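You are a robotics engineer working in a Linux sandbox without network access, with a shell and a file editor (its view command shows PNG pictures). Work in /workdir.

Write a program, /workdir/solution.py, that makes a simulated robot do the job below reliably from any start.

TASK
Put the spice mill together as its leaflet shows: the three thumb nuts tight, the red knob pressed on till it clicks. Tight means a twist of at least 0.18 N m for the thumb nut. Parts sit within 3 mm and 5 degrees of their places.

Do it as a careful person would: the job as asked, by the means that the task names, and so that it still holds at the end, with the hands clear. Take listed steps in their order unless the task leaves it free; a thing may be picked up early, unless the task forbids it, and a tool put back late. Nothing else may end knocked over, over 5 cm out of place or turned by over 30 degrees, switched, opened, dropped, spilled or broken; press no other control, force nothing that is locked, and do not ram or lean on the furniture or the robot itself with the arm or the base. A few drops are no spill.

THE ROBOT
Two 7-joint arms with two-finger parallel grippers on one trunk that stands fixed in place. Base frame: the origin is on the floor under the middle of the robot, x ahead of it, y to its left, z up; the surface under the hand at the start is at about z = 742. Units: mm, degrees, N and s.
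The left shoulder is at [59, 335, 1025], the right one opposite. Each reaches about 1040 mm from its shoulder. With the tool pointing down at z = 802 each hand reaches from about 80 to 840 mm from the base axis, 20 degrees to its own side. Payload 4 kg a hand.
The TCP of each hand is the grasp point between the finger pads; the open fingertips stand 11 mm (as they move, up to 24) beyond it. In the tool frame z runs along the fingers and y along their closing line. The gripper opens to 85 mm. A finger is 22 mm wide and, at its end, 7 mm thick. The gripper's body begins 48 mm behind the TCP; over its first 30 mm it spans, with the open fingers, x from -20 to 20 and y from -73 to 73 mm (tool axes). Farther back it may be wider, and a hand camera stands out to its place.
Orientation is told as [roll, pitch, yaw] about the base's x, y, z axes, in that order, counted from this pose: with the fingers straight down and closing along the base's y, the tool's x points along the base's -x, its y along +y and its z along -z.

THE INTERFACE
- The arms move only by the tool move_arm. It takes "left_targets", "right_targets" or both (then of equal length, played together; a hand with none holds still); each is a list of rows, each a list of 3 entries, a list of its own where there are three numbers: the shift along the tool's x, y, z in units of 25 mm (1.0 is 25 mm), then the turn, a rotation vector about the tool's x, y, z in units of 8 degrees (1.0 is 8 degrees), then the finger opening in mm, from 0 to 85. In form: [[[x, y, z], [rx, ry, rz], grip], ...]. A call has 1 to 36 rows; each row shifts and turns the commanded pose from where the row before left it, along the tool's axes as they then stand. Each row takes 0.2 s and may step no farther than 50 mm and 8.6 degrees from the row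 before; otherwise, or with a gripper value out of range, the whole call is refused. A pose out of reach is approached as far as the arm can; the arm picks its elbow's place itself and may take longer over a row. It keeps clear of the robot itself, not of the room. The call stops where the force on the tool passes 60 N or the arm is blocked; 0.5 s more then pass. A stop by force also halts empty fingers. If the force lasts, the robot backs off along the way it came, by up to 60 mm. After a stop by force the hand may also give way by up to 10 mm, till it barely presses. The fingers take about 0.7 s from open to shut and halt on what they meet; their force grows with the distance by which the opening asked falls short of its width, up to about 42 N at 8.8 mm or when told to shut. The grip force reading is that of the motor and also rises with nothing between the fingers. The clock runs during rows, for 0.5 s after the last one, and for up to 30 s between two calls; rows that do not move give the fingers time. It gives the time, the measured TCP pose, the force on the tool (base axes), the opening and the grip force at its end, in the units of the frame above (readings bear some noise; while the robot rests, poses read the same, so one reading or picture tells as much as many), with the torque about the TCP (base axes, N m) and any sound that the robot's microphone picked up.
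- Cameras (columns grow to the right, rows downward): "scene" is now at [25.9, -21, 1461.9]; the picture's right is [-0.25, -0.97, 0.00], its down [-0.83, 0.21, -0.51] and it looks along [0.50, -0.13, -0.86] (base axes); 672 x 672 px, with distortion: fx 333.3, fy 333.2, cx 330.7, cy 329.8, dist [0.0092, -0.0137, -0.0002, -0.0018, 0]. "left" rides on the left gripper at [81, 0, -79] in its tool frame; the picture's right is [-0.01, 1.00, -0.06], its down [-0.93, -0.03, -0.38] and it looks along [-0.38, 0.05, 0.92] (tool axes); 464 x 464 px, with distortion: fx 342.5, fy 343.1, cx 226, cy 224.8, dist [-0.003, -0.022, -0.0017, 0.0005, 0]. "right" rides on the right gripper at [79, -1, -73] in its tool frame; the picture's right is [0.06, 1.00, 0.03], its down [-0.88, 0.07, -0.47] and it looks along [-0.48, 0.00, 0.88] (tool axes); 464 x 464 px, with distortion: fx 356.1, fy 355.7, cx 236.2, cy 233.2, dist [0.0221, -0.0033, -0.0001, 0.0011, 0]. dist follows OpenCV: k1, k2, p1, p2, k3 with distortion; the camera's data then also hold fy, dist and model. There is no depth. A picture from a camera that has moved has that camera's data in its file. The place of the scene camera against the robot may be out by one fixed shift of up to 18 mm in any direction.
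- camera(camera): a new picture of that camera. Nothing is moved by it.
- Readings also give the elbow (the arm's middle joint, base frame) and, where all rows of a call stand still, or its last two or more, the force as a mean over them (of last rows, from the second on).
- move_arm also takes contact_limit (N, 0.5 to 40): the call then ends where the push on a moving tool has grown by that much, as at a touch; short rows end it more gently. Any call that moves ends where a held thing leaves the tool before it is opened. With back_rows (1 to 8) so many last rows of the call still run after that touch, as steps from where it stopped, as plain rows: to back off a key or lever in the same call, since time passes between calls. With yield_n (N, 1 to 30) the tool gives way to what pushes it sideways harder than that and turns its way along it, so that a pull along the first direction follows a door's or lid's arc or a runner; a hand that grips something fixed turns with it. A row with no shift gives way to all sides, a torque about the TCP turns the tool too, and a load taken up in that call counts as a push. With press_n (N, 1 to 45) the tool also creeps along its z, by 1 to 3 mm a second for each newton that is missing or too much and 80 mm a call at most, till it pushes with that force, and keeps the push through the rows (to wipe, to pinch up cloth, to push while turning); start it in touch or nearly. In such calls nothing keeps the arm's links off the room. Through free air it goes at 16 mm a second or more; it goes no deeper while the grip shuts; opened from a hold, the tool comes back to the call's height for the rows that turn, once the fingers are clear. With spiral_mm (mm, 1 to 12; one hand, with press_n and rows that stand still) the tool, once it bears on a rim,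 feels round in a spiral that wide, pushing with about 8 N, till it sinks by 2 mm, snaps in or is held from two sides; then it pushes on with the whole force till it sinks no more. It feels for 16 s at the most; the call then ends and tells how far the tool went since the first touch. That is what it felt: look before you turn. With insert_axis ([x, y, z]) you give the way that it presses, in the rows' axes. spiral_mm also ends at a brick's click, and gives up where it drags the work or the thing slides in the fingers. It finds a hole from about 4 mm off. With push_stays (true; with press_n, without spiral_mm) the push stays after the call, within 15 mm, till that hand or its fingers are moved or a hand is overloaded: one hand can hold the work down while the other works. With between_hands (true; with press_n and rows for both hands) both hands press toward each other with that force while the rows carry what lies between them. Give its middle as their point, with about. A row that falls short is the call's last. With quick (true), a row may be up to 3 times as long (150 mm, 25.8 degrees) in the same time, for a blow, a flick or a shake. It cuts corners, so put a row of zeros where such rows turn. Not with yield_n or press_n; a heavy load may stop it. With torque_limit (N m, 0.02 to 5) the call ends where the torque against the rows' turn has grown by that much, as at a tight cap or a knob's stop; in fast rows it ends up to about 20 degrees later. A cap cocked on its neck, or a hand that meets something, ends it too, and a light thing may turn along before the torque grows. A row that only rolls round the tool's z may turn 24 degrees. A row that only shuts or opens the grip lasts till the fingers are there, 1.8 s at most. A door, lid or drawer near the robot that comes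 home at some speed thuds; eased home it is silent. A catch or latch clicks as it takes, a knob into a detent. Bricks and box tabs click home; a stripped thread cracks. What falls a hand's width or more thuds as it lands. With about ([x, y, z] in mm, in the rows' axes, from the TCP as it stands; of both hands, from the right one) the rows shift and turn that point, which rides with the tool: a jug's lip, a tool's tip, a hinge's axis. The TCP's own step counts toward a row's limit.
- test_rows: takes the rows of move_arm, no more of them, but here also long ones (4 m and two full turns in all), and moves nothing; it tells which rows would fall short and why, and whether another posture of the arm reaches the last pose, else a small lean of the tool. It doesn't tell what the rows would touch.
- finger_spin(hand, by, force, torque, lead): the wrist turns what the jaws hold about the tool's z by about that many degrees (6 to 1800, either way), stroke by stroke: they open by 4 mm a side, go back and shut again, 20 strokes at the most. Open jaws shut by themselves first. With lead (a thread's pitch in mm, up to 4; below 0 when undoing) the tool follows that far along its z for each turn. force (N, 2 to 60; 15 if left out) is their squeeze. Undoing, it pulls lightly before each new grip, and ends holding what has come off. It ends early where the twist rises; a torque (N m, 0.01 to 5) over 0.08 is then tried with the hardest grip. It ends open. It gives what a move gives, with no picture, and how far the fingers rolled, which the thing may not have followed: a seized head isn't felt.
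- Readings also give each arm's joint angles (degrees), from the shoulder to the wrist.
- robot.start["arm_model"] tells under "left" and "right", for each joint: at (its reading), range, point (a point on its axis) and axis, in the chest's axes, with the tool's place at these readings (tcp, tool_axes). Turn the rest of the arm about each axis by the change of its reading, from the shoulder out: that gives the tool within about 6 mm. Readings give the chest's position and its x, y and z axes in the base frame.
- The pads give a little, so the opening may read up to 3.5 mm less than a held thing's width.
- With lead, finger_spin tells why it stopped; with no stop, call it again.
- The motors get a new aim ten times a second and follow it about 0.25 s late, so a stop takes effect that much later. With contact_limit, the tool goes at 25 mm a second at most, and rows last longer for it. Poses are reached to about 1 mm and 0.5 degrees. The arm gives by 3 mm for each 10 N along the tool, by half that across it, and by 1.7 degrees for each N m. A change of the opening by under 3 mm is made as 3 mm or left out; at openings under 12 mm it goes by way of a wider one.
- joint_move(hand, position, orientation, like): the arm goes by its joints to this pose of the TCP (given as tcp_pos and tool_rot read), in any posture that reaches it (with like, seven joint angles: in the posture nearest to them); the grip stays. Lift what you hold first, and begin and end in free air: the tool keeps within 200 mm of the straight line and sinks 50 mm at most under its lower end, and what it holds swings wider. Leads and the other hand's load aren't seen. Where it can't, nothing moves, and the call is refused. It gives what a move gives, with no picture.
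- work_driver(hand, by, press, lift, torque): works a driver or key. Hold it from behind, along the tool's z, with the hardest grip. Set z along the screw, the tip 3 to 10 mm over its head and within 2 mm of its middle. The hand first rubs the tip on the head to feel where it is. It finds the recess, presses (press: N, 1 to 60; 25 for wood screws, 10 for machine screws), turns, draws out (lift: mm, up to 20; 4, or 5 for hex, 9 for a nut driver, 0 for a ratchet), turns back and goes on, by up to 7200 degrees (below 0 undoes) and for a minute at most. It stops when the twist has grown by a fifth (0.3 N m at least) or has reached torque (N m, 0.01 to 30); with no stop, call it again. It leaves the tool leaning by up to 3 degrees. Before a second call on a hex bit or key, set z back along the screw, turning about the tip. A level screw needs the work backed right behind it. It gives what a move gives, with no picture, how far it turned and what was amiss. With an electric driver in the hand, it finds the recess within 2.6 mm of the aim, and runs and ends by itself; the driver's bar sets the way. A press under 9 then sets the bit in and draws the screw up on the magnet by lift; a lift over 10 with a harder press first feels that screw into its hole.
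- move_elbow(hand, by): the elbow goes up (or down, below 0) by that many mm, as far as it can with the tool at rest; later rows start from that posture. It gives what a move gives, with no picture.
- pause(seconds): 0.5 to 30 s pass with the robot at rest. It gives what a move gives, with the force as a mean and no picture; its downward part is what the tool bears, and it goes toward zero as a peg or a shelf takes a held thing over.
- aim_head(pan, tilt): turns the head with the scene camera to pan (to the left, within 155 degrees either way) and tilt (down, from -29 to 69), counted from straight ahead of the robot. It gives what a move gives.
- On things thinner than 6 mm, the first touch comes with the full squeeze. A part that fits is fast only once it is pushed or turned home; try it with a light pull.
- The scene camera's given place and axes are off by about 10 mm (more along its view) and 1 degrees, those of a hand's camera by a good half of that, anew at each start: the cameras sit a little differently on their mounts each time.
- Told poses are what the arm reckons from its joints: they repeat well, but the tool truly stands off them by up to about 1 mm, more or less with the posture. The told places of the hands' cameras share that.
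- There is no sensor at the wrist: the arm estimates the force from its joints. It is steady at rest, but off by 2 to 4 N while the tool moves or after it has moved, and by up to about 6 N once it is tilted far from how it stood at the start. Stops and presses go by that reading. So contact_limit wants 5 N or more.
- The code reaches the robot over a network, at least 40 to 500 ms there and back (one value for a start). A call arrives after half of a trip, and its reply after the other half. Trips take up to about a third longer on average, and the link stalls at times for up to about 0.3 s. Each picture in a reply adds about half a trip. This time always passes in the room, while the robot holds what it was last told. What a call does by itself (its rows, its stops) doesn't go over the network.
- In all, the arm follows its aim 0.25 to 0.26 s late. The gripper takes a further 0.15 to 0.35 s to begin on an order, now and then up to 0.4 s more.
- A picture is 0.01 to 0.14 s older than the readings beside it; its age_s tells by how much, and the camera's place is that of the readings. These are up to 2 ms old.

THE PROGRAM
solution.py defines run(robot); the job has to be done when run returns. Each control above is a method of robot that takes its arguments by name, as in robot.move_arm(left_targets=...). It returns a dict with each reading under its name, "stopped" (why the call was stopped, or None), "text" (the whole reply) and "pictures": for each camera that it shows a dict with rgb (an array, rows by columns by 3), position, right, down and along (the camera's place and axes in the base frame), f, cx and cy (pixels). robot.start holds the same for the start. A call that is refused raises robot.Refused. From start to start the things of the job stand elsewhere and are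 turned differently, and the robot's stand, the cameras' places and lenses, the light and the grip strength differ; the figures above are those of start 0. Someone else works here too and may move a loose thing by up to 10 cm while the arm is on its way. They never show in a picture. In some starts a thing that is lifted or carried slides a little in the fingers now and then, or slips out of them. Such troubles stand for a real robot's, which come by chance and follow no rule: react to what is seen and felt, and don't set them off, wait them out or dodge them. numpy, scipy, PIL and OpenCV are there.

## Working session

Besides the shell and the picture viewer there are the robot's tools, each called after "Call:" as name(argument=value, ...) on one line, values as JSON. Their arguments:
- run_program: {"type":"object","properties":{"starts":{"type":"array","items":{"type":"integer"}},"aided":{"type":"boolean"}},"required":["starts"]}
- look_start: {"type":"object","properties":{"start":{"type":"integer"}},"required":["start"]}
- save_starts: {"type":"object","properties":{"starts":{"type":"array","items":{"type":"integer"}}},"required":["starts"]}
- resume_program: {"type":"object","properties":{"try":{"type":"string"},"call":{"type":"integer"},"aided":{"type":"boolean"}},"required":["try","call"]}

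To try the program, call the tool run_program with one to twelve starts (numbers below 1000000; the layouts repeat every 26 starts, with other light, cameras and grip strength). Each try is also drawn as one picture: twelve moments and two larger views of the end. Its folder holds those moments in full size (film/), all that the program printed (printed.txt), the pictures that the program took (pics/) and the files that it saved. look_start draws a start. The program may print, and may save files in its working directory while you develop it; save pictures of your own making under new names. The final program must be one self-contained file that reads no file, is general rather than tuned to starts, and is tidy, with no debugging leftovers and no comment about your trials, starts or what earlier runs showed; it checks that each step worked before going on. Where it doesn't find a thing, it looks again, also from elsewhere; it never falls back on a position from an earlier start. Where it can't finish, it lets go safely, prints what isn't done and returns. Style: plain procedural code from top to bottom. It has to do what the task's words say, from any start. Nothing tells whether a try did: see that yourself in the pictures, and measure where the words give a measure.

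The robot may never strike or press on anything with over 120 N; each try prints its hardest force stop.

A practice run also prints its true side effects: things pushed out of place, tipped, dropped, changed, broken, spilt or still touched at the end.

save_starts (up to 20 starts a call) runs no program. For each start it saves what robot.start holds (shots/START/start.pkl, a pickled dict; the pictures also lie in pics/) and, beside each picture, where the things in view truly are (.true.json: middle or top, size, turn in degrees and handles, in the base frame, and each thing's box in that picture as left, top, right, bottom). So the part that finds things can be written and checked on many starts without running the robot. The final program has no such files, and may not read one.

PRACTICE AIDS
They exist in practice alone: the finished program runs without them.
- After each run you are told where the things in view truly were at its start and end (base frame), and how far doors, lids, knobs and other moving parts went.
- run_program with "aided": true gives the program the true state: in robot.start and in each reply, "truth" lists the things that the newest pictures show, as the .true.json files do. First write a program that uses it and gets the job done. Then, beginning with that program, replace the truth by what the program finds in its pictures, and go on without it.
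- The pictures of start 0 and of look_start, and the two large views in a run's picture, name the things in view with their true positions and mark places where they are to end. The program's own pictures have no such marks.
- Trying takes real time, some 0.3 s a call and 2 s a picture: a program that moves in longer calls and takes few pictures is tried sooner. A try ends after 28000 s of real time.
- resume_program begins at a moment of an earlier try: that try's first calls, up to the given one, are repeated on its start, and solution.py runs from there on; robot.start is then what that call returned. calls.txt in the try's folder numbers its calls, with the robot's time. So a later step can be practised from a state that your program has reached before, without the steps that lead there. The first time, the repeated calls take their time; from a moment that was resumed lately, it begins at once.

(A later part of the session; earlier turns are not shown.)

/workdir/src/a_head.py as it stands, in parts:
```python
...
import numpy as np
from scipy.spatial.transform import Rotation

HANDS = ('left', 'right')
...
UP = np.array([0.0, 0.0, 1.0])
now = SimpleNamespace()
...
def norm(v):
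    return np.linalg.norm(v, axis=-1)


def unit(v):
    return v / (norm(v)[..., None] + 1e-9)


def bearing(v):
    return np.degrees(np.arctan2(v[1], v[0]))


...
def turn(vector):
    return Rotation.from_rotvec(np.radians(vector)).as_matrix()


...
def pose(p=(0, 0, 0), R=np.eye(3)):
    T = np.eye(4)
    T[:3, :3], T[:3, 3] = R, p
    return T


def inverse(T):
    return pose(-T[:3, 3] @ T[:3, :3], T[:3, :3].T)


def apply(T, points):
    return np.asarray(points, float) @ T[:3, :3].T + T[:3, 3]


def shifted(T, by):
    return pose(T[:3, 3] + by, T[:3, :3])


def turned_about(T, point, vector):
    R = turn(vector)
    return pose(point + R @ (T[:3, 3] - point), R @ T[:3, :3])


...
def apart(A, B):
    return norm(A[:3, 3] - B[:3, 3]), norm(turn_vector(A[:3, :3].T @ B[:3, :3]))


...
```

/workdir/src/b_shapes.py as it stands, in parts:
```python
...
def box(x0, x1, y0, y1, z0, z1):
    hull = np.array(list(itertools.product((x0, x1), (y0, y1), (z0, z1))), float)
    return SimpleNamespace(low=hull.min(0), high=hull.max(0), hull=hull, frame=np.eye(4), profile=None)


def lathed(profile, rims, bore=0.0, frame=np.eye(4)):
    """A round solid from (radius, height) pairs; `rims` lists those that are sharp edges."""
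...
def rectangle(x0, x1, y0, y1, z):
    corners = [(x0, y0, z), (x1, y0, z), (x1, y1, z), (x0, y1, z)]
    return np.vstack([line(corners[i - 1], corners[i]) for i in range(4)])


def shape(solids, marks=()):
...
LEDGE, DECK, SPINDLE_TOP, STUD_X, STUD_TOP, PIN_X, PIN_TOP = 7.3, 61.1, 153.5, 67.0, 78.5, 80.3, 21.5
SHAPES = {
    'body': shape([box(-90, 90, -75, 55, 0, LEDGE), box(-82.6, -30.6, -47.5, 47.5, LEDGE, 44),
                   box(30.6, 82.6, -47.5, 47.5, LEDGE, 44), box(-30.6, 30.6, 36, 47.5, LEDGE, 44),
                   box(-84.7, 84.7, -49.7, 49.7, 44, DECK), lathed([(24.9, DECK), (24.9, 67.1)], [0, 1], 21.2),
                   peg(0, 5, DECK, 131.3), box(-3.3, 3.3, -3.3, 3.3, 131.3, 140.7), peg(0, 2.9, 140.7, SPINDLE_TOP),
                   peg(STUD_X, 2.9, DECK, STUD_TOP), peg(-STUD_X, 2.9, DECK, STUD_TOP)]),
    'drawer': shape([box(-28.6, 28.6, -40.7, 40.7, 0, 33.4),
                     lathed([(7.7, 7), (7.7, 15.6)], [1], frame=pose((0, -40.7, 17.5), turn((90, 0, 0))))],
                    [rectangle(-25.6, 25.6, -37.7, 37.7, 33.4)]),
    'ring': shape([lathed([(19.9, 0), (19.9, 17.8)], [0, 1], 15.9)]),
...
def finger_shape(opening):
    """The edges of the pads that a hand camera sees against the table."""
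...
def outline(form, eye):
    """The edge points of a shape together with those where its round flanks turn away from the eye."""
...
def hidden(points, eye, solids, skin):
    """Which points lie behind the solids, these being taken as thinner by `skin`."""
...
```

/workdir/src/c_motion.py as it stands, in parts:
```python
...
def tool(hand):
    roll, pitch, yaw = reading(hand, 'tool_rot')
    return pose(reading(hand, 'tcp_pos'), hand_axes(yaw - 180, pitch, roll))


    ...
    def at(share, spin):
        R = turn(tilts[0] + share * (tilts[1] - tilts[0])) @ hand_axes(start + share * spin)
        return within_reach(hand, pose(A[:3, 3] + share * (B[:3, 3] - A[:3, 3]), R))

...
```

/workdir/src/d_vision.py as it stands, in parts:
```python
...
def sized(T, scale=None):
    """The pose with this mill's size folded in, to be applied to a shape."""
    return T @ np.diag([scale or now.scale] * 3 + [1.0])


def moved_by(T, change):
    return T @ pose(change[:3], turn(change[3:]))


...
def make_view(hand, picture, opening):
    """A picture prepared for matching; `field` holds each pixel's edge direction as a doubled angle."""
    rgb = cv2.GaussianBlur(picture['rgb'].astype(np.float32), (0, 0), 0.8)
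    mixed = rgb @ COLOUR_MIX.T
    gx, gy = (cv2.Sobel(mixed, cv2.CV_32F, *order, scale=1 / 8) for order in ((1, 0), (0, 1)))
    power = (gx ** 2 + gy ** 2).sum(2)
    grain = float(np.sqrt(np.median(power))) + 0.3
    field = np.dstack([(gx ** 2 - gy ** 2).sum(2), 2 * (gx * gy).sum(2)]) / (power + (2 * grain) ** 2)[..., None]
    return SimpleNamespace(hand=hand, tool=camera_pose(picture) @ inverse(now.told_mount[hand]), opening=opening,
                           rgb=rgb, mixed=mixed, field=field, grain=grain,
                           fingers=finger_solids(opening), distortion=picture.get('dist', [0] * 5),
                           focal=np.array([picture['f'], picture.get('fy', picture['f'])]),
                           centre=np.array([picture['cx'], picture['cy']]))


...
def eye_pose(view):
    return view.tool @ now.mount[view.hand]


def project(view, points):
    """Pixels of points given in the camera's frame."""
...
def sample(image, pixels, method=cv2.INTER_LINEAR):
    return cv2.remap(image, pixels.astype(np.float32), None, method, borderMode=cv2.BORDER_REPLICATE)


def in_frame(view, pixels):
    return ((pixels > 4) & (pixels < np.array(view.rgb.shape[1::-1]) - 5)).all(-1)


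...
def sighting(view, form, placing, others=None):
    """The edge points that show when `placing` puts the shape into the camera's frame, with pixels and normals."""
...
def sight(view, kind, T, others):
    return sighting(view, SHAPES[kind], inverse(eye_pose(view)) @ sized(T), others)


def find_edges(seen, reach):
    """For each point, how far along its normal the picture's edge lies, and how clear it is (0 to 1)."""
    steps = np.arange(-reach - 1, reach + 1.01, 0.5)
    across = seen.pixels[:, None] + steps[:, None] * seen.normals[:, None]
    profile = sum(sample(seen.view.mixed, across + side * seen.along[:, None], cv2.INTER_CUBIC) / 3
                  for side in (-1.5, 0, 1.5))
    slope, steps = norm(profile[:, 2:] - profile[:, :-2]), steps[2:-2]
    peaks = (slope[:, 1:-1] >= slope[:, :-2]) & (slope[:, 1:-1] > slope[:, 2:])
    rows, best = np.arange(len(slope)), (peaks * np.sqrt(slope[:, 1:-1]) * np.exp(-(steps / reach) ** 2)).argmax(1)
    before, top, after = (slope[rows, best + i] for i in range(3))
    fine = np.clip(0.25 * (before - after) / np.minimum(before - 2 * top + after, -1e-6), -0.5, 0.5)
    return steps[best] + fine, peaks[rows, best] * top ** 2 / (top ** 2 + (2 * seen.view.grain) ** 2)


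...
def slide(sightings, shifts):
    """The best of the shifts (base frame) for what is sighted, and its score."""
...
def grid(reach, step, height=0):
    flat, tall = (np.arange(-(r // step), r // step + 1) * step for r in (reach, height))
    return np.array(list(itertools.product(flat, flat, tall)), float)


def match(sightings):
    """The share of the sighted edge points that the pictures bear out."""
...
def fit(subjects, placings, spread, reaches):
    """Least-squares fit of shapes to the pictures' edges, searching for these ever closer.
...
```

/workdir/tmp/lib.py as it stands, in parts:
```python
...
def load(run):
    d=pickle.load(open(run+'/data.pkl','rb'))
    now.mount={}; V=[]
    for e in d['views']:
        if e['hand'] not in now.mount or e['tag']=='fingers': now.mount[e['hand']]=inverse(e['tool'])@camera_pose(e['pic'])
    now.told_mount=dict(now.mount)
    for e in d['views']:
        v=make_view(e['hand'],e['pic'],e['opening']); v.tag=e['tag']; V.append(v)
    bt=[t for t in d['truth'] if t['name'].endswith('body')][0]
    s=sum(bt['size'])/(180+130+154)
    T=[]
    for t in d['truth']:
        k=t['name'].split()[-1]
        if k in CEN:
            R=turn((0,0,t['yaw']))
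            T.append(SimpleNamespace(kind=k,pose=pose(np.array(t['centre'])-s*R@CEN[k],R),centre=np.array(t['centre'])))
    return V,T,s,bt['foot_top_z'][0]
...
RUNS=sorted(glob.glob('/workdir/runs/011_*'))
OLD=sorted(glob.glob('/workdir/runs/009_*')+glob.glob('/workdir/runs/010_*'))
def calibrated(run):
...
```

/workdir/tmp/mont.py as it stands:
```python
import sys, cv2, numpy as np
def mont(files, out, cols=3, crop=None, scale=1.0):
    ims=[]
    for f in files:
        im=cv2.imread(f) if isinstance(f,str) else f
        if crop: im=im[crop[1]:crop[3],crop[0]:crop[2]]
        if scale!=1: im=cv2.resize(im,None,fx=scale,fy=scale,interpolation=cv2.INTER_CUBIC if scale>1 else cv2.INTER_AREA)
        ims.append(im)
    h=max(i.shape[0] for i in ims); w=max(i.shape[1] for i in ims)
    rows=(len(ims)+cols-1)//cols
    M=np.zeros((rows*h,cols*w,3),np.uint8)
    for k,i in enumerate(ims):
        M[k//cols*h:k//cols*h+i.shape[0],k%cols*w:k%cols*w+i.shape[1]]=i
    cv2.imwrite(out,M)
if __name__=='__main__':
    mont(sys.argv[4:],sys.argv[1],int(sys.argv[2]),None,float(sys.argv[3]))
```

View /workdir/tmp/m1.png

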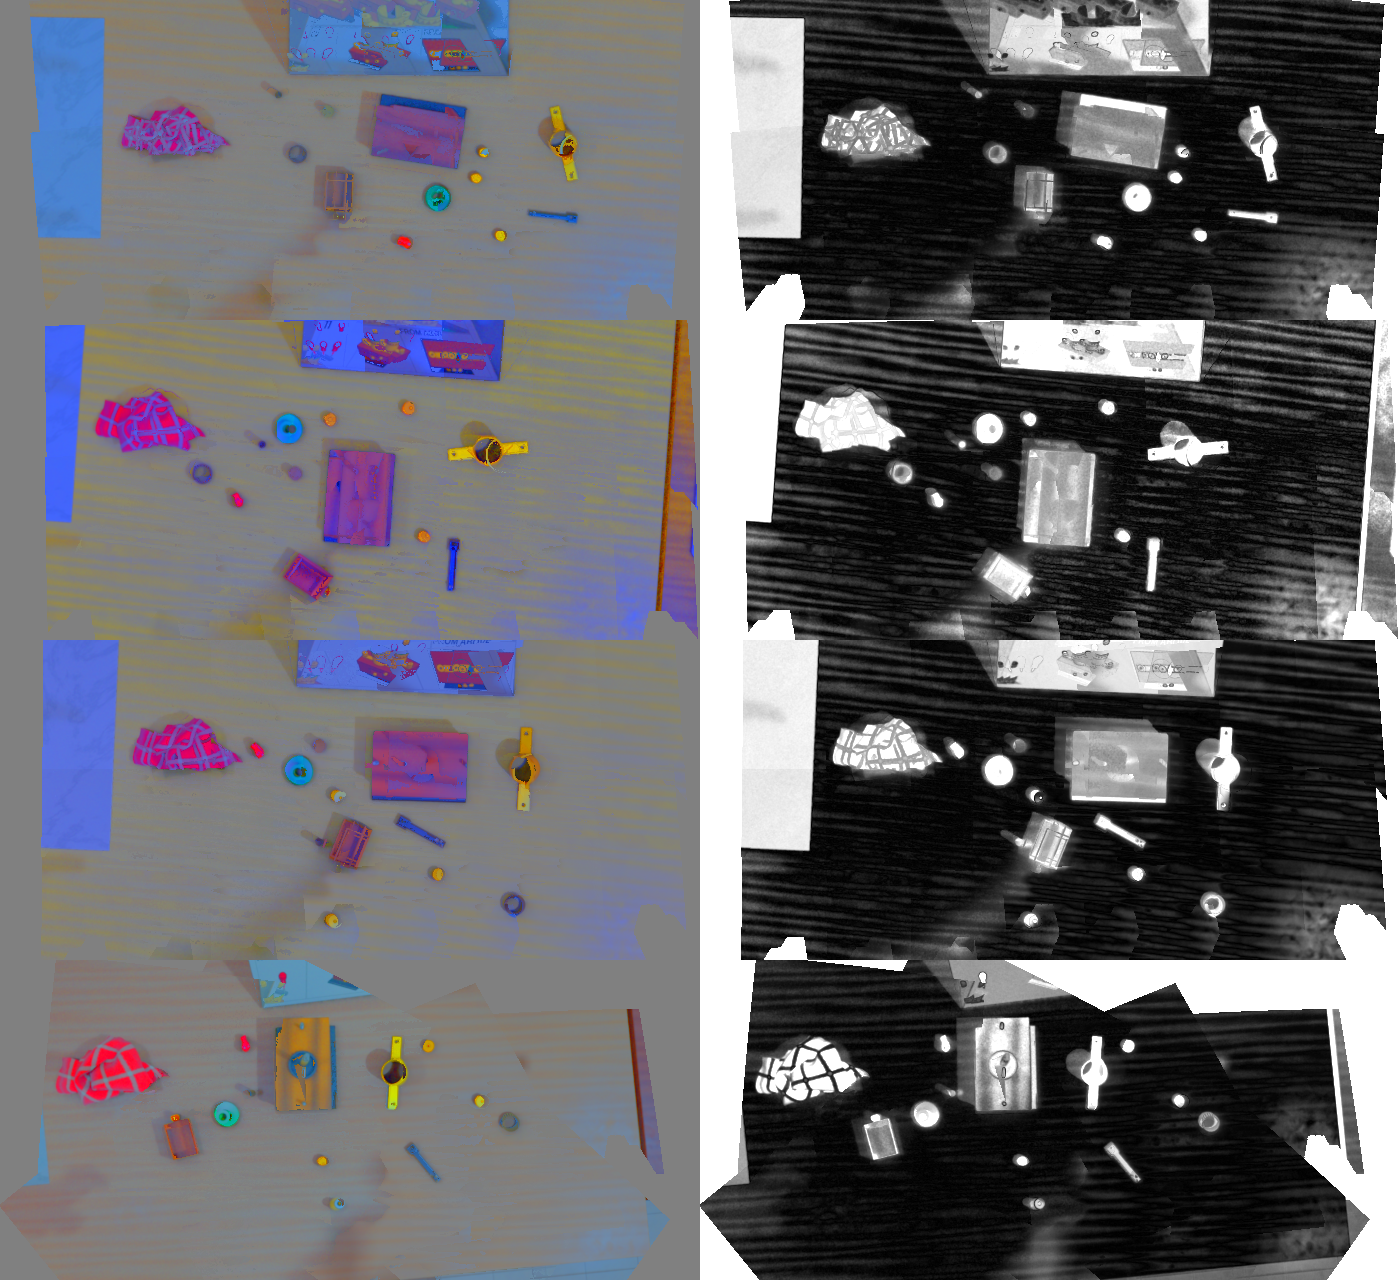

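```bash
cd /workdir && cat > src/e_search.py <<'E'


# ---------------------------------------------------------------- the table from above

CELL, MAP_CORNER = 2.0, np.array([200.0, -700.0])
MAP = np.dstack(np.meshgrid(np.arange(420) * CELL, np.arange(700) * CELL)) + MAP_CORNER


def cells(points):
    return (np.asarray(points)[..., :2] - MAP_CORNER) / CELL


def disc(radius):
    size = 2 * int(round(radius / CELL)) + 1
    return cv2.getStructuringElement(cv2.MORPH_ELLIPSE, (size, size))


def fill_hull(image, pixels, value=1):
    cv2.fillConvexPoly(image, cv2.convexHull(np.round(pixels * 16).astype(np.int32)), value, shift=4)
    return image


def footprint(kind, T, size=MAP.shape[:2]):
    image = np.zeros(size, np.uint8)
    for solid in SHAPES[kind].solids:
        fill_hull(image, cells(apply(sized(T), solid.hull)))
    return image


def silhouette(view, solids, T):
    image = np.zeros(view.rgb.shape[:2], np.uint8)
    for solid in solids:
        fill_hull(image, project(view, apply(inverse(eye_pose(view)) @ T, solid.hull)))
    return image


def oddness(views, others=()):
    """For each view, how unlike the bare table each cell of the map looks; NaN where it does not show."""
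    maps = []
    for view in views:
        pixels = project(view, apply(inverse(eye_pose(view)), np.dstack([MAP, 0 * MAP[..., 0] + now.table])))
        covered = silhouette(view, view.fingers, view.tool)
        for other in others:
            covered |= silhouette(view, SHAPES[other.kind].solids, sized(other.pose))
        shown = in_frame(view, pixels) & (sample(cv2.dilate(covered, np.ones((9, 9))), pixels) == 0)
        colour = np.log(sample(view.rgb, pixels) + 8)
        usual = colour[shown & (abs(MAP[..., 0] - 600) < 250) & (abs(MAP[..., 1] + 50) < 500)]
        if len(usual) > 300:
            low, high = np.percentile(usual.sum(1), [45, 85])
            bare = np.median(usual[(usual.sum(1) >= low) & (usual.sum(1) <= high)], axis=0)
            now.bare[view.hand].append(bare)
            light = (colour - bare).mean(2)
            odd = np.hypot(norm(colour - bare - light[..., None]) / 0.15, np.minimum(light, 0) / 0.7)
            maps.append(np.where(shown, odd, np.nan))
    return np.reshape(maps, (-1, *MAP.shape[:2]))


def hue(views, kind, T):
    """How much redder and how much yellower than the table a thing at this pose looks."""
    colours = []
    for view in views:
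        inside = silhouette(view, SHAPES[kind].solids, sized(T)) > silhouette(view, view.fingers, view.tool)
        if inside.sum() > 100:
            colours.append(np.log(view.rgb[inside] + 8) - np.median(now.bare[view.hand], axis=0))
    red, green, blue = np.vstack(colours or [np.zeros(3)]).T
    return np.median(red - green), np.median(green - blue)


# ---------------------------------------------------------------- finding things

ROUND = ('ring', 'cone', 'sleeve', 'cover', 'nut', 'knob')

# The ways each thing can lie, as turns from its upright pose; the likeliest comes first.
RESTS = {'body': [(0, 0, 0)],
         'drawer': [(0, 0, 0), (0, 90, 0), (0, -90, 0), (0, 180, 0), (-90, 0, 0)],
         'ring': [(0, 0, 0), (0, 90, 0)],
         'cone': [(0, 0, 0), (0, 100, 0), (0, 180, 0)],
         'sleeve': [(0, 0, 0), (0, 90, 0)],
         'hopper': [(0, 0, 0), (90, 0, 0), (180, 0, 0)],
         'cover': [(0, 0, 0), (0, 180, 0), (0, 146, 0)],
         'crank': [(0, 0, 0), (90, 0, 0), (-90, 0, 0)],
         'nut': [(0, 0, 0), (0, 180, 0), (0, 90, 0)],
         'knob': [(0, 80.5, 0), (0, 0, 0), (0, 180, 0)]}


def middle(kind, T):
    return apply(sized(T), SHAPES[kind].middle)


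def on_table(kind, R, place):
    """The pose of a thing that rests on the table with these axes and its middle over `place`."""
    T = pose(R=R)
    return shifted(T, np.r_[place[:2] - middle(kind, T)[:2], now.table - apply(sized(T), SHAPES[kind].hull)[:, 2].min()])


def showing(views, kind, T):
    """The views that have the thing in their frame, the nearest first."""
    places = [apply(inverse(eye_pose(view)), middle(kind, T)) for view in views]
    return [views[i] for i in np.argsort(norm(np.array(places))) if in_frame(views[i], project(views[i], places[i]))]


def refine(kind, T, views, others, spread=(5, 5, 0.3, 0.01, 0.01, 5), reaches=(5, 3, 2, 2)):
    """The pose that fits the views best, and how well. `spread` is for shifts and turns in the base's axes."""
    centre, backs = middle(kind, T), [inverse(eye_pose(view)) for view in views]

    def changed(x):
        return shifted(turned_about(T, centre, x[3:]), x[:3])

    def placings(x):
        return np.reshape(backs, (-1, 4, 4)) @ sized(changed(x))

    found = changed(fit([(view, SHAPES[kind], others) for view in views], placings, spread, reaches))
    return found, match([sight(view, kind, found, others) for view in views])


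def proposals(kind, rest, clutter, count):
    """Poses at which the thing's footprint stands out best from the bare table."""
    yaws = [0] if kind in ROUND and rest[1] % 180 == 0 else range(0, 360, 10)
    half = int(SHAPES[kind].radius * now.scale / CELL) + 7
    scores = []
    for yaw in yaws:
        T = on_table(kind, turn(yaw * UP) @ turn(rest), MAP_CORNER + half * CELL)
        inner = footprint(kind, T, (2 * half + 1,) * 2).astype(np.float32)
        border = cv2.dilate(inner, disc(12)) - cv2.dilate(inner, disc(3))
        scores.append(cv2.filter2D(clutter, -1, inner / inner.sum() - border / border.sum()))
    best, best_yaw = np.max(scores, axis=0), np.take(yaws, np.argmax(scores, axis=0))
    peaks = np.argwhere((best == cv2.dilate(best, disc(6 + half / 2))) & (best > 0.08))
    peaks = sorted(map(tuple, peaks), key=lambda cell: -best[cell])[:count]
    return [on_table(kind, turn((best_yaw[cell] + more) * UP) @ turn(rest), MAP[cell])
            for cell in peaks for more in (0,)], len(yaws) > 1


def search(kind, rest, views, others, clutter, count):
    """Poses on the table at which the views may show this thing, each with its match, the best first."""
    found, radius = [], SHAPES[kind].radius
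    guesses, turnable = proposals(kind, rest, clutter, count)
    yaws = range(0, 360, 15) if radius < 45 else [half + yaw for half in (0, 180) for yaw in range(-16, 17, 4)]
    for guess in guesses:
        near, tried = showing(views, kind, guess)[:4], []
        for yaw in yaws if turnable else [0]:
            T = turned_about(guess, middle(kind, guess), yaw * UP)
            score, shift = slide([sight(view, kind, T, others) for view in near[:3]], grid(12, 2))
            tried.append((score, shifted(T, shift)))
        found.append(refine(kind, max(tried, key=lambda pair: pair[0])[1], near, others))
    return sorted(found, key=lambda pair: -pair[1])


def clutter_map(views, others):
    odd = oddness(views, others)
    return (np.nansum(np.clip(odd - 0.3, 0, 1), axis=0) / np.maximum(1, np.isfinite(odd).sum(0))).astype(np.float32)
E
cd tmp && sed -i 's/now.mount={}; V=\[\]/now.mount={}; V=[]; now.bare={h:[] for h in HANDS}/' lib.py && cat > t3.py <<'E'
from lib import *
for run in (RUNS+OLD)[int(sys.argv[1])::2]:
    V,T=calibrated(run)
    S=[v for v in V if v.tag in('survey',)]
    known=[t for t in T if t.kind=='body'][:1]
    t0=time.time(); out=[]
    for kind in ('hopper','drawer','crank','cover','ring','knob','nut','cone','sleeve'):
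        cl=clutter_map(S,known)
        F=search(kind,RESTS[kind][0],S,known,cl,3 if SHAPES[kind].radius>45 else 12)
        good=[(P,m) for P,m in F if min(norm((middle(kind,P)-t.centre)[:2]) for t in T if t.kind==kind)<4]
        bad=[(P,m) for P,m in F if min(norm((middle(kind,P)-t.centre)[:2]) for t in T if t.kind==kind)>=4]
        w=''
        if bad:
            t=min(T,key=lambda t:norm((middle(kind,bad[0][0])-t.centre)[:2]))
            if norm((middle(kind,bad[0][0])-t.centre)[:2])<25: w=t.kind[:3]
        out.append('%s %s/%.0f%s (%.1f,%.1f)'%(kind[:3],','.join('%.0f'%(100*m) for P,m in good),100*bad[0][1] if bad else 0,w,*(hue(S,kind,good[0][0]) if good else (0,0))))
        known+=[SimpleNamespace(kind=kind,pose=P) for P,m in good]
    print(run[-7:],'%.0fs'%(time.time()-t0),' '.join(out),flush=True)
E
python t3.py 0 & python t3.py 1; wait
```

```text
start11 8s hop 71/4 (0.2,0.8) dra /15 (0.0,0.0) cra /27 (0.0,0.0) cov 71/24rin (-0.5,-0.2) rin 69/26nut (-0.0,-0.3) kno 69/33 (0.8,-0.3) nut 62,61,61/14 (0.2,0.3) con 60/20 (0.1,-0.2) sle 77/21 (-0.0,-0.3)
start10 9s hop 62/9cov (0.1,0.5) dra /20 (0.0,0.0) cra 48/17 (-0.2,-0.3) cov 58/25rin (-0.6,0.0) rin 68/20nut (-0.0,-0.1) kno 64/32 (0.7,0.0) nut 59,54,53/22sle (0.1,0.6) con 59/28 (-0.0,0.0) sle 73/33 (-0.1,-0.1)
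start26 8s hop 71/0 (0.2,0.7) dra /23 (0.0,0.0) cra 66/24 (-0.1,-0.3) cov 67/23rin (-0.5,-0.1) rin 77/20 (-0.0,-0.2) kno 70/36 (0.7,0.1) nut 65,59,56/27con (0.2,0.3) con 71/22 (0.1,-0.1) sle 74/18 (-0.0,-0.2)
start12 8s hop 67/10cov (0.2,0.4) dra /9 (0.0,0.0) cra /18 (0.0,0.0) cov 70/21rin (-0.6,-0.1) rin 65/19nut (-0.0,-0.2) kno 69/32 (0.8,-0.2) nut 63,60,58/26con (0.2,0.4) con 71/20 (0.0,-0.1) sle /12 (0.0,0.0)
_start6 9s hop 69/9cov (0.1,0.8) dra 62/21 (0.2,0.1) cra 49/26 (-0.1,-0.3) cov 64/17rin (-0.5,-0.1) rin 60/19kno (-0.0,-0.1) kno 65/36nut (0.6,0.0) nut 62,56,51/22 (0.1,0.6) con /27 (0.0,0.0) sle 73/36 (-0.0,-0.0)
start29 9s hop /14con (0.0,0.0) dra 64/11cov (0.2,-0.2) cra 59/11 (-0.1,-0.5) cov 69/21rin (-0.6,-0.2) rin 59/19nut (-0.0,-0.2) kno 66/32 (0.6,-0.0) nut 55,54,53/20 (0.2,0.5) con 57/22 (0.0,-0.2) sle /13 (0.0,0.0)
_start2 7s hop 70/12 (0.2,0.7) dra 68/21 (0.3,0.0) cra 59/30 (-0.0,-0.3) cov 65/19rin (-0.5,-0.0) rin 59/22 (-0.0,-0.1) kno 65/47 (0.6,0.2) nut 60,58,58/21con (0.1,0.4) con 61/32sle (0.1,-0.0) sle 67/17 (0.0,-0.1)
_start1 7s hop 67/15 (0.0,0.7) dra 64/20 (0.3,0.1) cra 56/19 (-0.1,-0.2) cov 64/25rin (-0.6,0.2) rin 55/27nut (-0.0,-0.0) kno 66/52 (0.8,-0.2) nut 60,55,54/23con (0.1,0.6) con 57/30 (0.0,0.2) sle 65/27 (-0.0,0.0)
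_start5 7s hop 64/22 (0.2,0.5) dra 68/19 (0.1,-0.1) cra 47/24 (-0.2,-0.3) cov 78/21rin (-0.8,0.1) rin 56/21con (-0.0,-0.1) kno 65/48 (0.6,0.1) nut 57,56,54/30con (0.0,0.6) con 58/33 (-0.0,-0.0) sle /26con (0.0,0.0)
_start4 7s hop 72/20 (0.1,0.6) dra /17 (0.0,0.0) cra 62/36 (-0.1,-0.2) cov 71/25rin (-0.6,0.0) rin 68/22nut (-0.0,-0.1) kno 67/39 (0.5,0.1) nut 69,66,65/25con (0.2,0.7) con 65/36 (-0.0,0.0) sle 70/18 (-0.0,-0.0)
_start8 6s hop 62/16 (0.1,0.5) dra /21 (0.0,0.0) cra 60/32 (-0.1,-0.2) cov 75/18rin (-0.6,0.1) rin 63/25nut (0.0,-0.1) kno 57/49 (0.8,-0.1) nut 69,60,52/25 (0.2,0.3) con 68/31 (0.0,-0.1) sle 72/31 (0.0,-0.1)
_start7 6s hop /13cov (0.0,0.0) dra /19 (0.0,0.0) cra 58/13 (-0.1,-0.3) cov 74/25rin (-0.7,-0.0) rin 68/27 (-0.0,-0.1) kno 67/41 (0.7,-0.0) nut 63,58,57/24 (0.1,0.8) con /20 (0.0,0.0) sle /9 (0.0,0.0)
_start9 6s hop 71/8cov (0.2,0.8) dra /64dra (0.0,0.0) cra 63/16 (-0.1,-0.3) cov 75/25rin (-0.6,0.0) rin 73/22kno (-0.0,-0.1) kno 64/32 (0.7,-0.1) nut 63,57,52/26con (0.1,0.5) con 72/23 (0.0,-0.0) sle 80/27 (0.0,-0.1)
```

```bash
cd /workdir && python - <<'E'
s=open('src/e_search.py').read()
a=s.index("def oddness("); b=s.index("def hue(")
s=s[:a]+'''def map_pixels(view, height, others):
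    """Where the view shows each cell of the map at this height over the table, and whether it does."""
    points = np.dstack([MAP, np.full(MAP.shape[:2], now.table + height)]).astype(np.float32)
    pixels = project(view, cv2.transform(points, inverse(eye_pose(view))[:3]))
    covered = silhouette(view, view.fingers, view.tool)
    for other in others:
        covered |= silhouette(view, SHAPES[other.kind].solids, sized(other.pose))
    covered[[0, -1]] = covered[:, [0, -1]] = 1
    return pixels, sample(cv2.dilate(covered, np.ones((9, 9))), pixels, cv2.INTER_NEAREST) == 0


def edge_map(views, height, others):
    """The edges at this height that the views agree on, as doubled angles."""
    total, count = 0.0, 0.7
    for view in views:
        pixels, shown = map_pixels(view, height, others)
        field, right = sample(view.field, pixels), np.radians(bearing(eye_pose(view)[:3, 0]))
        total = total + shown * (field[..., 0] - 1j * field[..., 1]) * np.exp(2j * right)
        count = count + shown
    return (total / count).astype(np.complex64)


def bare_table(views):
    """The cells of the map where some view shows nothing but the table's own colour."""
    bare = np.zeros(MAP.shape[:2], bool)
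    for view in views:
        pixels, shown = map_pixels(view, 0, [])
        colour = np.log(sample(view.rgb, pixels) + 8)
        usual = colour[shown & (abs(MAP[..., 0] - 600) < 250) & (abs(MAP[..., 1] + 50) < 500)]
        low, high = np.percentile(usual.sum(1), [45, 85])
        wood = np.median(usual[(usual.sum(1) >= low) & (usual.sum(1) <= high)], axis=0)
        now.wood[view.hand].append(wood)
        light = (colour - wood).mean(2, keepdims=True)
        bare |= shown & (np.hypot(norm(colour - wood - light) / 0.13, np.minimum(light[..., 0], 0) / 0.9) < 1)
    return bare


'''+s[b:]
s=s.replace("now.bare[view.hand]","now.wood[view.hand]")
a=s.index("def proposals(")
s=s[:a]+'''def proposals(kind, rest, views, others, count):
    """Poses at which the thing's outline from above fits the map's edges best."""
    form, T = SHAPES[kind], sized(on_table(kind, turn(rest), np.zeros(2)))
    eye = apply(np.linalg.inv(T), (0, 0, now.table + 350))
    edges = outline(form, eye)
    edges = edges[~hidden(edges[:, :3], eye, form.solids, 0.25)]
    points, along = apply(T, edges[:, :3]), unit(edges[:, 3:] @ T[:3, :3].T)
    levels = np.round((points[:, 2] - now.table) / 4) * 4
    spectra = {level: fft2(edge_map(views, level, others)) for level in set(levels) if np.mean(levels == level) > 0.08}
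    step = 10 if form.radius < 45 else 4
    best, best_yaw = np.zeros((2, *MAP.shape[:2]))
    for yaw in [0] if kind in ROUND and rest[1] % 180 == 0 else range(0, 360, step):
        places = np.round(points @ turn(yaw * UP).T / CELL).astype(int)
        directions = -((along @ turn(yaw * UP).T) @ [1, 1j, 0]) ** 2
        total = 0
        for level, spectrum in spectra.items():
            stamp, here = np.zeros_like(spectrum), levels == level
            np.add.at(stamp, (places[here, 1], places[here, 0]), directions[here])
            total = total + spectrum * fft2(stamp).conj()
        score = ifft2(total).real / len(points)
        best_yaw[score > best], best = yaw, np.maximum(best, score)
    peaks = np.argwhere((best == cv2.dilate(best, disc(10))) & (best > 0.05))
    peaks = sorted(map(tuple, peaks), key=lambda cell: -best[cell])[:count]
    return [on_table(kind, turn(best_yaw[cell] * UP) @ turn(rest), MAP[cell]) for cell in peaks]


def home_in(kind, guess, views, others, yaws=(0,), reach=4):
    """The best-fitting pose near the guess, and its match."""
    views, tried = showing(views, kind, guess)[:5], []
    for yaw in yaws:
        T = turned_about(guess, middle(kind, guess), yaw * UP)
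        score, shift = slide([sight(view, kind, T, others) for view in views], grid(reach, 1))
        tried.append((score, shifted(T, shift)))
    return refine(kind, max(tried, key=lambda pair: pair[0])[1], views, others)


def search(kind, rest, views, others, count):
    """Poses on the table at which the views may show this thing, each with its match, the best first."""
    found = [max((home_in(kind, guess, views, others, [yaw]) for yaw in (0, 180)), key=lambda pair: pair[1])
             for guess in proposals(kind, rest, views, others, count)]
    return sorted(found, key=lambda pair: -pair[1])
'''
open('src/e_search.py','w').write(s)
s=open('src/a_head.py').read()
s=s.replace("from scipy.spatial","from scipy.fft import fft2, ifft2\nfrom scipy.spatial")
open('src/a_head.py','w').write(s)
s=open('src/d_vision.py').read()
s=s.replace("distortion=picture.get('dist', [0] * 5),","distortion=np.float32(picture.get('dist', [0] * 5)),")
s=s.replace("focal=np.array([","focal=np.float32([").replace("centre=np.array([picture","centre=np.float32([picture")
open('src/d_vision.py','w').write(s)
E
cd tmp && sed -i 's/now.bare/now.wood/' lib.py && cat > t3.py <<'E'
from lib import *
for run in (RUNS+OLD)[int(sys.argv[1])::2]:
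    V,T=calibrated(run)
    S=[v for v in V if v.tag in('survey',)]
    bare_table(S)
    known=[t for t in T if t.kind=='body'][:1]
    t0=time.time(); out=[]
    for kind in ('hopper','drawer','crank','cover','ring','knob','nut','cone','sleeve'):
        G=proposals(kind,RESTS[kind][0],S,known,6)
        F=[max((home_in(kind, g, S, known, [yaw]) for yaw in (0, 180)), key=lambda pair: pair[1])+(i,) for i,g in enumerate(G)]
        F.sort(key=lambda f:-f[1])
        good=[f for f in F if min(norm((middle(kind,f[0])-t.centre)[:2]) for t in T if t.kind==kind)<4]
        bad=[f for f in F if min(norm((middle(kind,f[0])-t.centre)[:2]) for t in T if t.kind==kind)>=4]
        w=''
        if bad:
            t=min(T,key=lambda t:norm((middle(kind,bad[0][0])-t.centre)[:2]))
            if norm((middle(kind,bad[0][0])-t.centre)[:2])<25: w=t.kind[:3]
        out.append('%s %s/%.0f%s'%(kind[:3],','.join('%.0f#%d'%(100*m,i) for P,m,i in good),100*bad[0][1] if bad else 0,w))
        known+=[SimpleNamespace(kind=kind,pose=f[0]) for f in good]
    print(run[-7:],'%.0fs'%(time.time()-t0),' '.join(out),flush=True)
E
python t3.py 0 & python t3.py 1; wait
```

```text
start11 8s hop 67#0/16cov dra 62#0/59dra cra 54#0/30cra cov 72#0/25rin rin 70#0/26nut kno 72#0/38 nut 64#0,61#2,61#1/18 con 59#0/21sle sle 77#0/27
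start10 8s hop 62#0/15 dra 54#1/52dra cra 52#0/25cra cov 59#0/24rin rin 65#0/21nut kno 65#0/30 nut 59#0,54#1,53#2/21sle con 59#0/23sle sle 72#0/17
start26 8s hop 70#0/19 dra 65#1/61dra cra 66#0/33cra cov 67#0/23rin rin 75#0/18 kno 70#0/25nut nut 65#0,59#1,57#2/27con con 72#0/19sle sle 74#0/19
start12 8s hop 67#0/17 dra 60#1/54dra cra 67#0/34cra cov 70#0/23rin rin 67#0/21nut kno 70#0/31 nut 64#0,61#2,58#1/26con con 71#0/26nut sle 70#0/18
_start6 7s hop 69#0/19 dra 62#1/55dra cra 51#0/26cra cov 64#0/18rin rin 60#0/18kno kno 64#0/27nut nut 61#0,57#2,54#1/27 con 53#0/26 sle 75#0/25
start29 7s hop 56#0/21 dra 65#1/60dra cra 59#0/31cra cov 69#0/26 rin 60#0/19nut kno 67#0/31 nut 56#1,55#2,53#0/24 con 58#0/37 sle 67#0/41
_start2 5s hop 71#0/15 dra 68#0/65dra cra 59#0/29cra cov 66#0/19rin rin 60#0/23kno kno 65#0/43 nut 60#0,60#2,59#1/28 con 62#0/35sle sle 66#0/25
_start1 5s hop 67#0/24 dra 64#0/57dra cra 58#0/40 cov 64#0/20rin rin 57#0/27nut kno 66#0/36 nut 61#2,55#1,54#0/24con con 57#0/23 sle 67#0/33
_start5 6s hop 64#0/20cov dra 70#1/66dra cra 47#0/27cra cov 79#0/18rin rin 55#0/21nut kno 67#0/31 nut 58#2,56#1,54#0/24 con 58#0/30nut sle /21
_start4 6s hop 72#0/17 dra 53#0/51dra cra 62#0/27cra cov 71#0/23rin rin 68#0/22nut kno 67#0/31nut nut 70#1,66#0,65#2/26 con 66#0/23sle sle 71#0/36
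_start8 6s hop 63#0/16 dra 67#0/61dra cra 54#0/27 cov 75#0/20rin rin 63#0/25nut kno 56#0/49 nut 69#0,61#1,51#2/20sle con 68#0/23 sle 72#0/35
_start7 6s hop 69#0/15rin dra 62#1/54dra cra 61#0/27cra cov 74#0/26rin rin 68#0/26nut kno 67#0/38 nut 63#2,58#1,57#0/20con con 54#0/27sle sle 71#0/29
_start9 5s hop 71#0/19 dra 68#0/64dra cra 63#0/30cra cov 76#0/25rin rin 73#0/23kno kno 64#0/44 nut 63#1,58#2,55#0/25 con 72#0/21sle sle 80#0/39
```

```bash
cd /workdir && python - <<'E'
s=open('src/b_shapes.py').read()
s=s.replace("""    'drawer': shape([box(-28.6, 28.6, -40.7, 40.7, 0, 33.4),
                     lathed([(7.7, 7), (7.7, 15.6)], [1], frame=pose((0, -40.7, 17.5), turn((90, 0, 0))))],
                    [rectangle(-25.6, 25.6, -37.7, 37.7, 33.4)]),""","""    'drawer': shape([box(-28.6, 28.6, -40.7, 40.7, 0, 33.4)] + [DRAWER_PULL] * 4,  # only its pull tells its front
                    [rectangle(-25.6, 25.6, -37.7, 37.7, 33.4)]),""")
s=s.replace("SHAPES = {","DRAWER_PULL = lathed([(7.7, 7), (7.7, 15.6)], [0, 1], frame=pose((0, -40.7, 17.5), turn((90, 0, 0))))\nSHAPES = {")
open('src/b_shapes.py','w').write(s)
E
cat > src/f_calibrate.py <<'E'


# ---------------------------------------------------------------- the cameras, the table's height and the mill's size

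def fit_to_fingers(hand, views):
    """Correct the camera's place on the hand by where it sees the finger pads."""
    subjects = [(view, finger_shape(view.opening), None) for view in views]
    told = now.told_mount[hand]
    _, shift = slide([sighting(view, form, inverse(told)) for view, form, _ in subjects], grid(14, 1.4, 20))
    rough = shifted(told, -shift @ views[0].tool[:3, :3])
    change = fit(subjects, lambda x: [inverse(moved_by(rough, x))] * len(views), [5] * 3 + [0.1] * 3, (5, 4, 3, 2, 2))
    now.mount[hand] = moved_by(rough, change)
    return match([sighting(view, form, inverse(now.mount[hand])) for view, form, _ in subjects])


def size_up_body(views):
    """Find the body while its size and the table's height are still unknown. Returns its pose and match."""
    tried = []
    for now.scale in np.arange(0.9, 1.11, 0.04):
        for guess in proposals('body', RESTS['body'][0], views, [], 2):
            near = showing(views, 'body', guess)[:5]
            for yaw in (-3, 0, 3, 177, 180, 183):
                T = turned_about(guess, middle('body', guess) / 2 + guess[:3, 3] / 2, yaw * UP)
                score, shift = slide([thinned(sight(view, 'body', T, []), 4) for view in near], grid(15, 2.5, 18))
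                tried.append((score, shifted(T, shift), now.scale))
    fitted = [fit_body(T, scale, showing(views, 'body', T), []) for _, T, scale in best_first(tried)[:6]]
    return best_first(fitted)[0]


def fit_body(guess, scale, views, finger_views):
    """Fit the body's pose and size and the cameras' mounts all at once. Returns the match and these three."""
    def state(x):
        mounts = {hand: moved_by(np.eye(4), change) @ now.mount[hand] for hand, change in zip(HANDS, (x[:6], x[6:12]))}
        return moved_by(guess, [*x[12:15], 0, 0, x[15]]), scale + x[16] / 100, mounts

    def placings(x):
        body, size, mounts = state(x)
        return ([inverse(shifted(view.tool, slack) @ mounts[view.hand]) @ sized(body, size)
                 for view, slack in zip(views, x[17:].reshape(-1, 3))]
                + [inverse(mounts[view.hand]) for view in finger_views])

    subjects = [(view, SHAPES['body'], []) for view in views]
    subjects += [(view, finger_shape(view.opening), None) for view in finger_views]
    x = fit(subjects, placings, [1] * 12 + [9] * 5 + [0.3] * 3 * len(views), (8, 6, 5, 4, 3, 2, 2))
    return match([sighting(view, SHAPES['body'], placing, []) for view, placing in zip(views, placings(x))]), *state(x)
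E
python - <<'E'
s=open('/workdir/src/d_vision.py').read()
s=s.replace('''def find_edges(''','''def thinned(seen, step):
    seen.points, seen.normals = seen.points[::step], seen.normals[::step]
    return seen


def best_first(scored):
    return sorted(scored, key=lambda entry: -entry[0])


def find_edges(''')
open('/workdir/src/d_vision.py','w').write(s)
E
cd tmp && cat > t4.py <<'E'
from lib import *
for run in (RUNS+OLD)[int(sys.argv[1])::2]:
    V,T=calibrated(run); s,z=now.scale,now.table
    S=[v for v in V if v.tag in('survey',)]
    b=[t for t in T if t.kind=='body'][0]
    F=search('drawer',(0,0,0),S,[b],3)
    now.mount=now.mf; now.table=742.; t0=time.time()
    m,P,sc,mo=size_up_body(S)
    print(run[-7:],'%.0fs'%(time.time()-t0),'%.2f'%m,np.array(apart(P,b.pose)),'%.3f %.3f %.0f'%(sc,s,z),'drawer',np.array([f[1] for f in F]),flush=True)
E
python t4.py 0 & python t4.py 1; wait
```

```text
start10 8s 0.50 [1.73 0.13] 0.982 0.984 740 drawer [0.46 0.36 0.13]
start11 10s 0.51 [1.02 0.09] 1.025 1.024 738 drawer [0.5  0.43 0.12]
start12 7s 0.61 [0.78 0.1 ] 1.057 1.055 748 drawer [0.53 0.33 0.2 ]
start26 7s 0.64 [1.18 0.02] 0.963 0.964 743 drawer [0.55 0.41 0.17]
start29 7s 0.58 [0.81 0.09] 1.032 1.032 736 drawer [0.56 0.41 0.18]
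_start6 7s 0.55 [1.14 0.2 ] 1.023 1.026 734 drawer [0.54 0.35 0.09]
_start1 5s 0.61 [12.78  0.39] 0.894 0.928 737 drawer [0.57 0.38 0.15]
_start2 7s 0.61 [1.19 0.03] 1.064 1.061 732 drawer [0.6  0.46 0.2 ]
_start4 7s 0.65 [0.6  0.11] 0.945 0.945 747 drawer [0.44 0.36 0.18]
_start5 5s 0.55 [10.55  0.02] 0.985 1.018 749 drawer [0.58 0.5  0.1 ]
_start7 6s 0.58 [3.4 0.2] 0.968 0.977 730 drawer [0.54 0.35 0.07]
_start8 5s 0.63 [9.08 0.15] 1.096 1.065 748 drawer [0.55 0.45 0.19]
_start9 6s 0.58 [0.7 0.1] 1.040 1.039 745 drawer [0.55 0.42 0.14]
```

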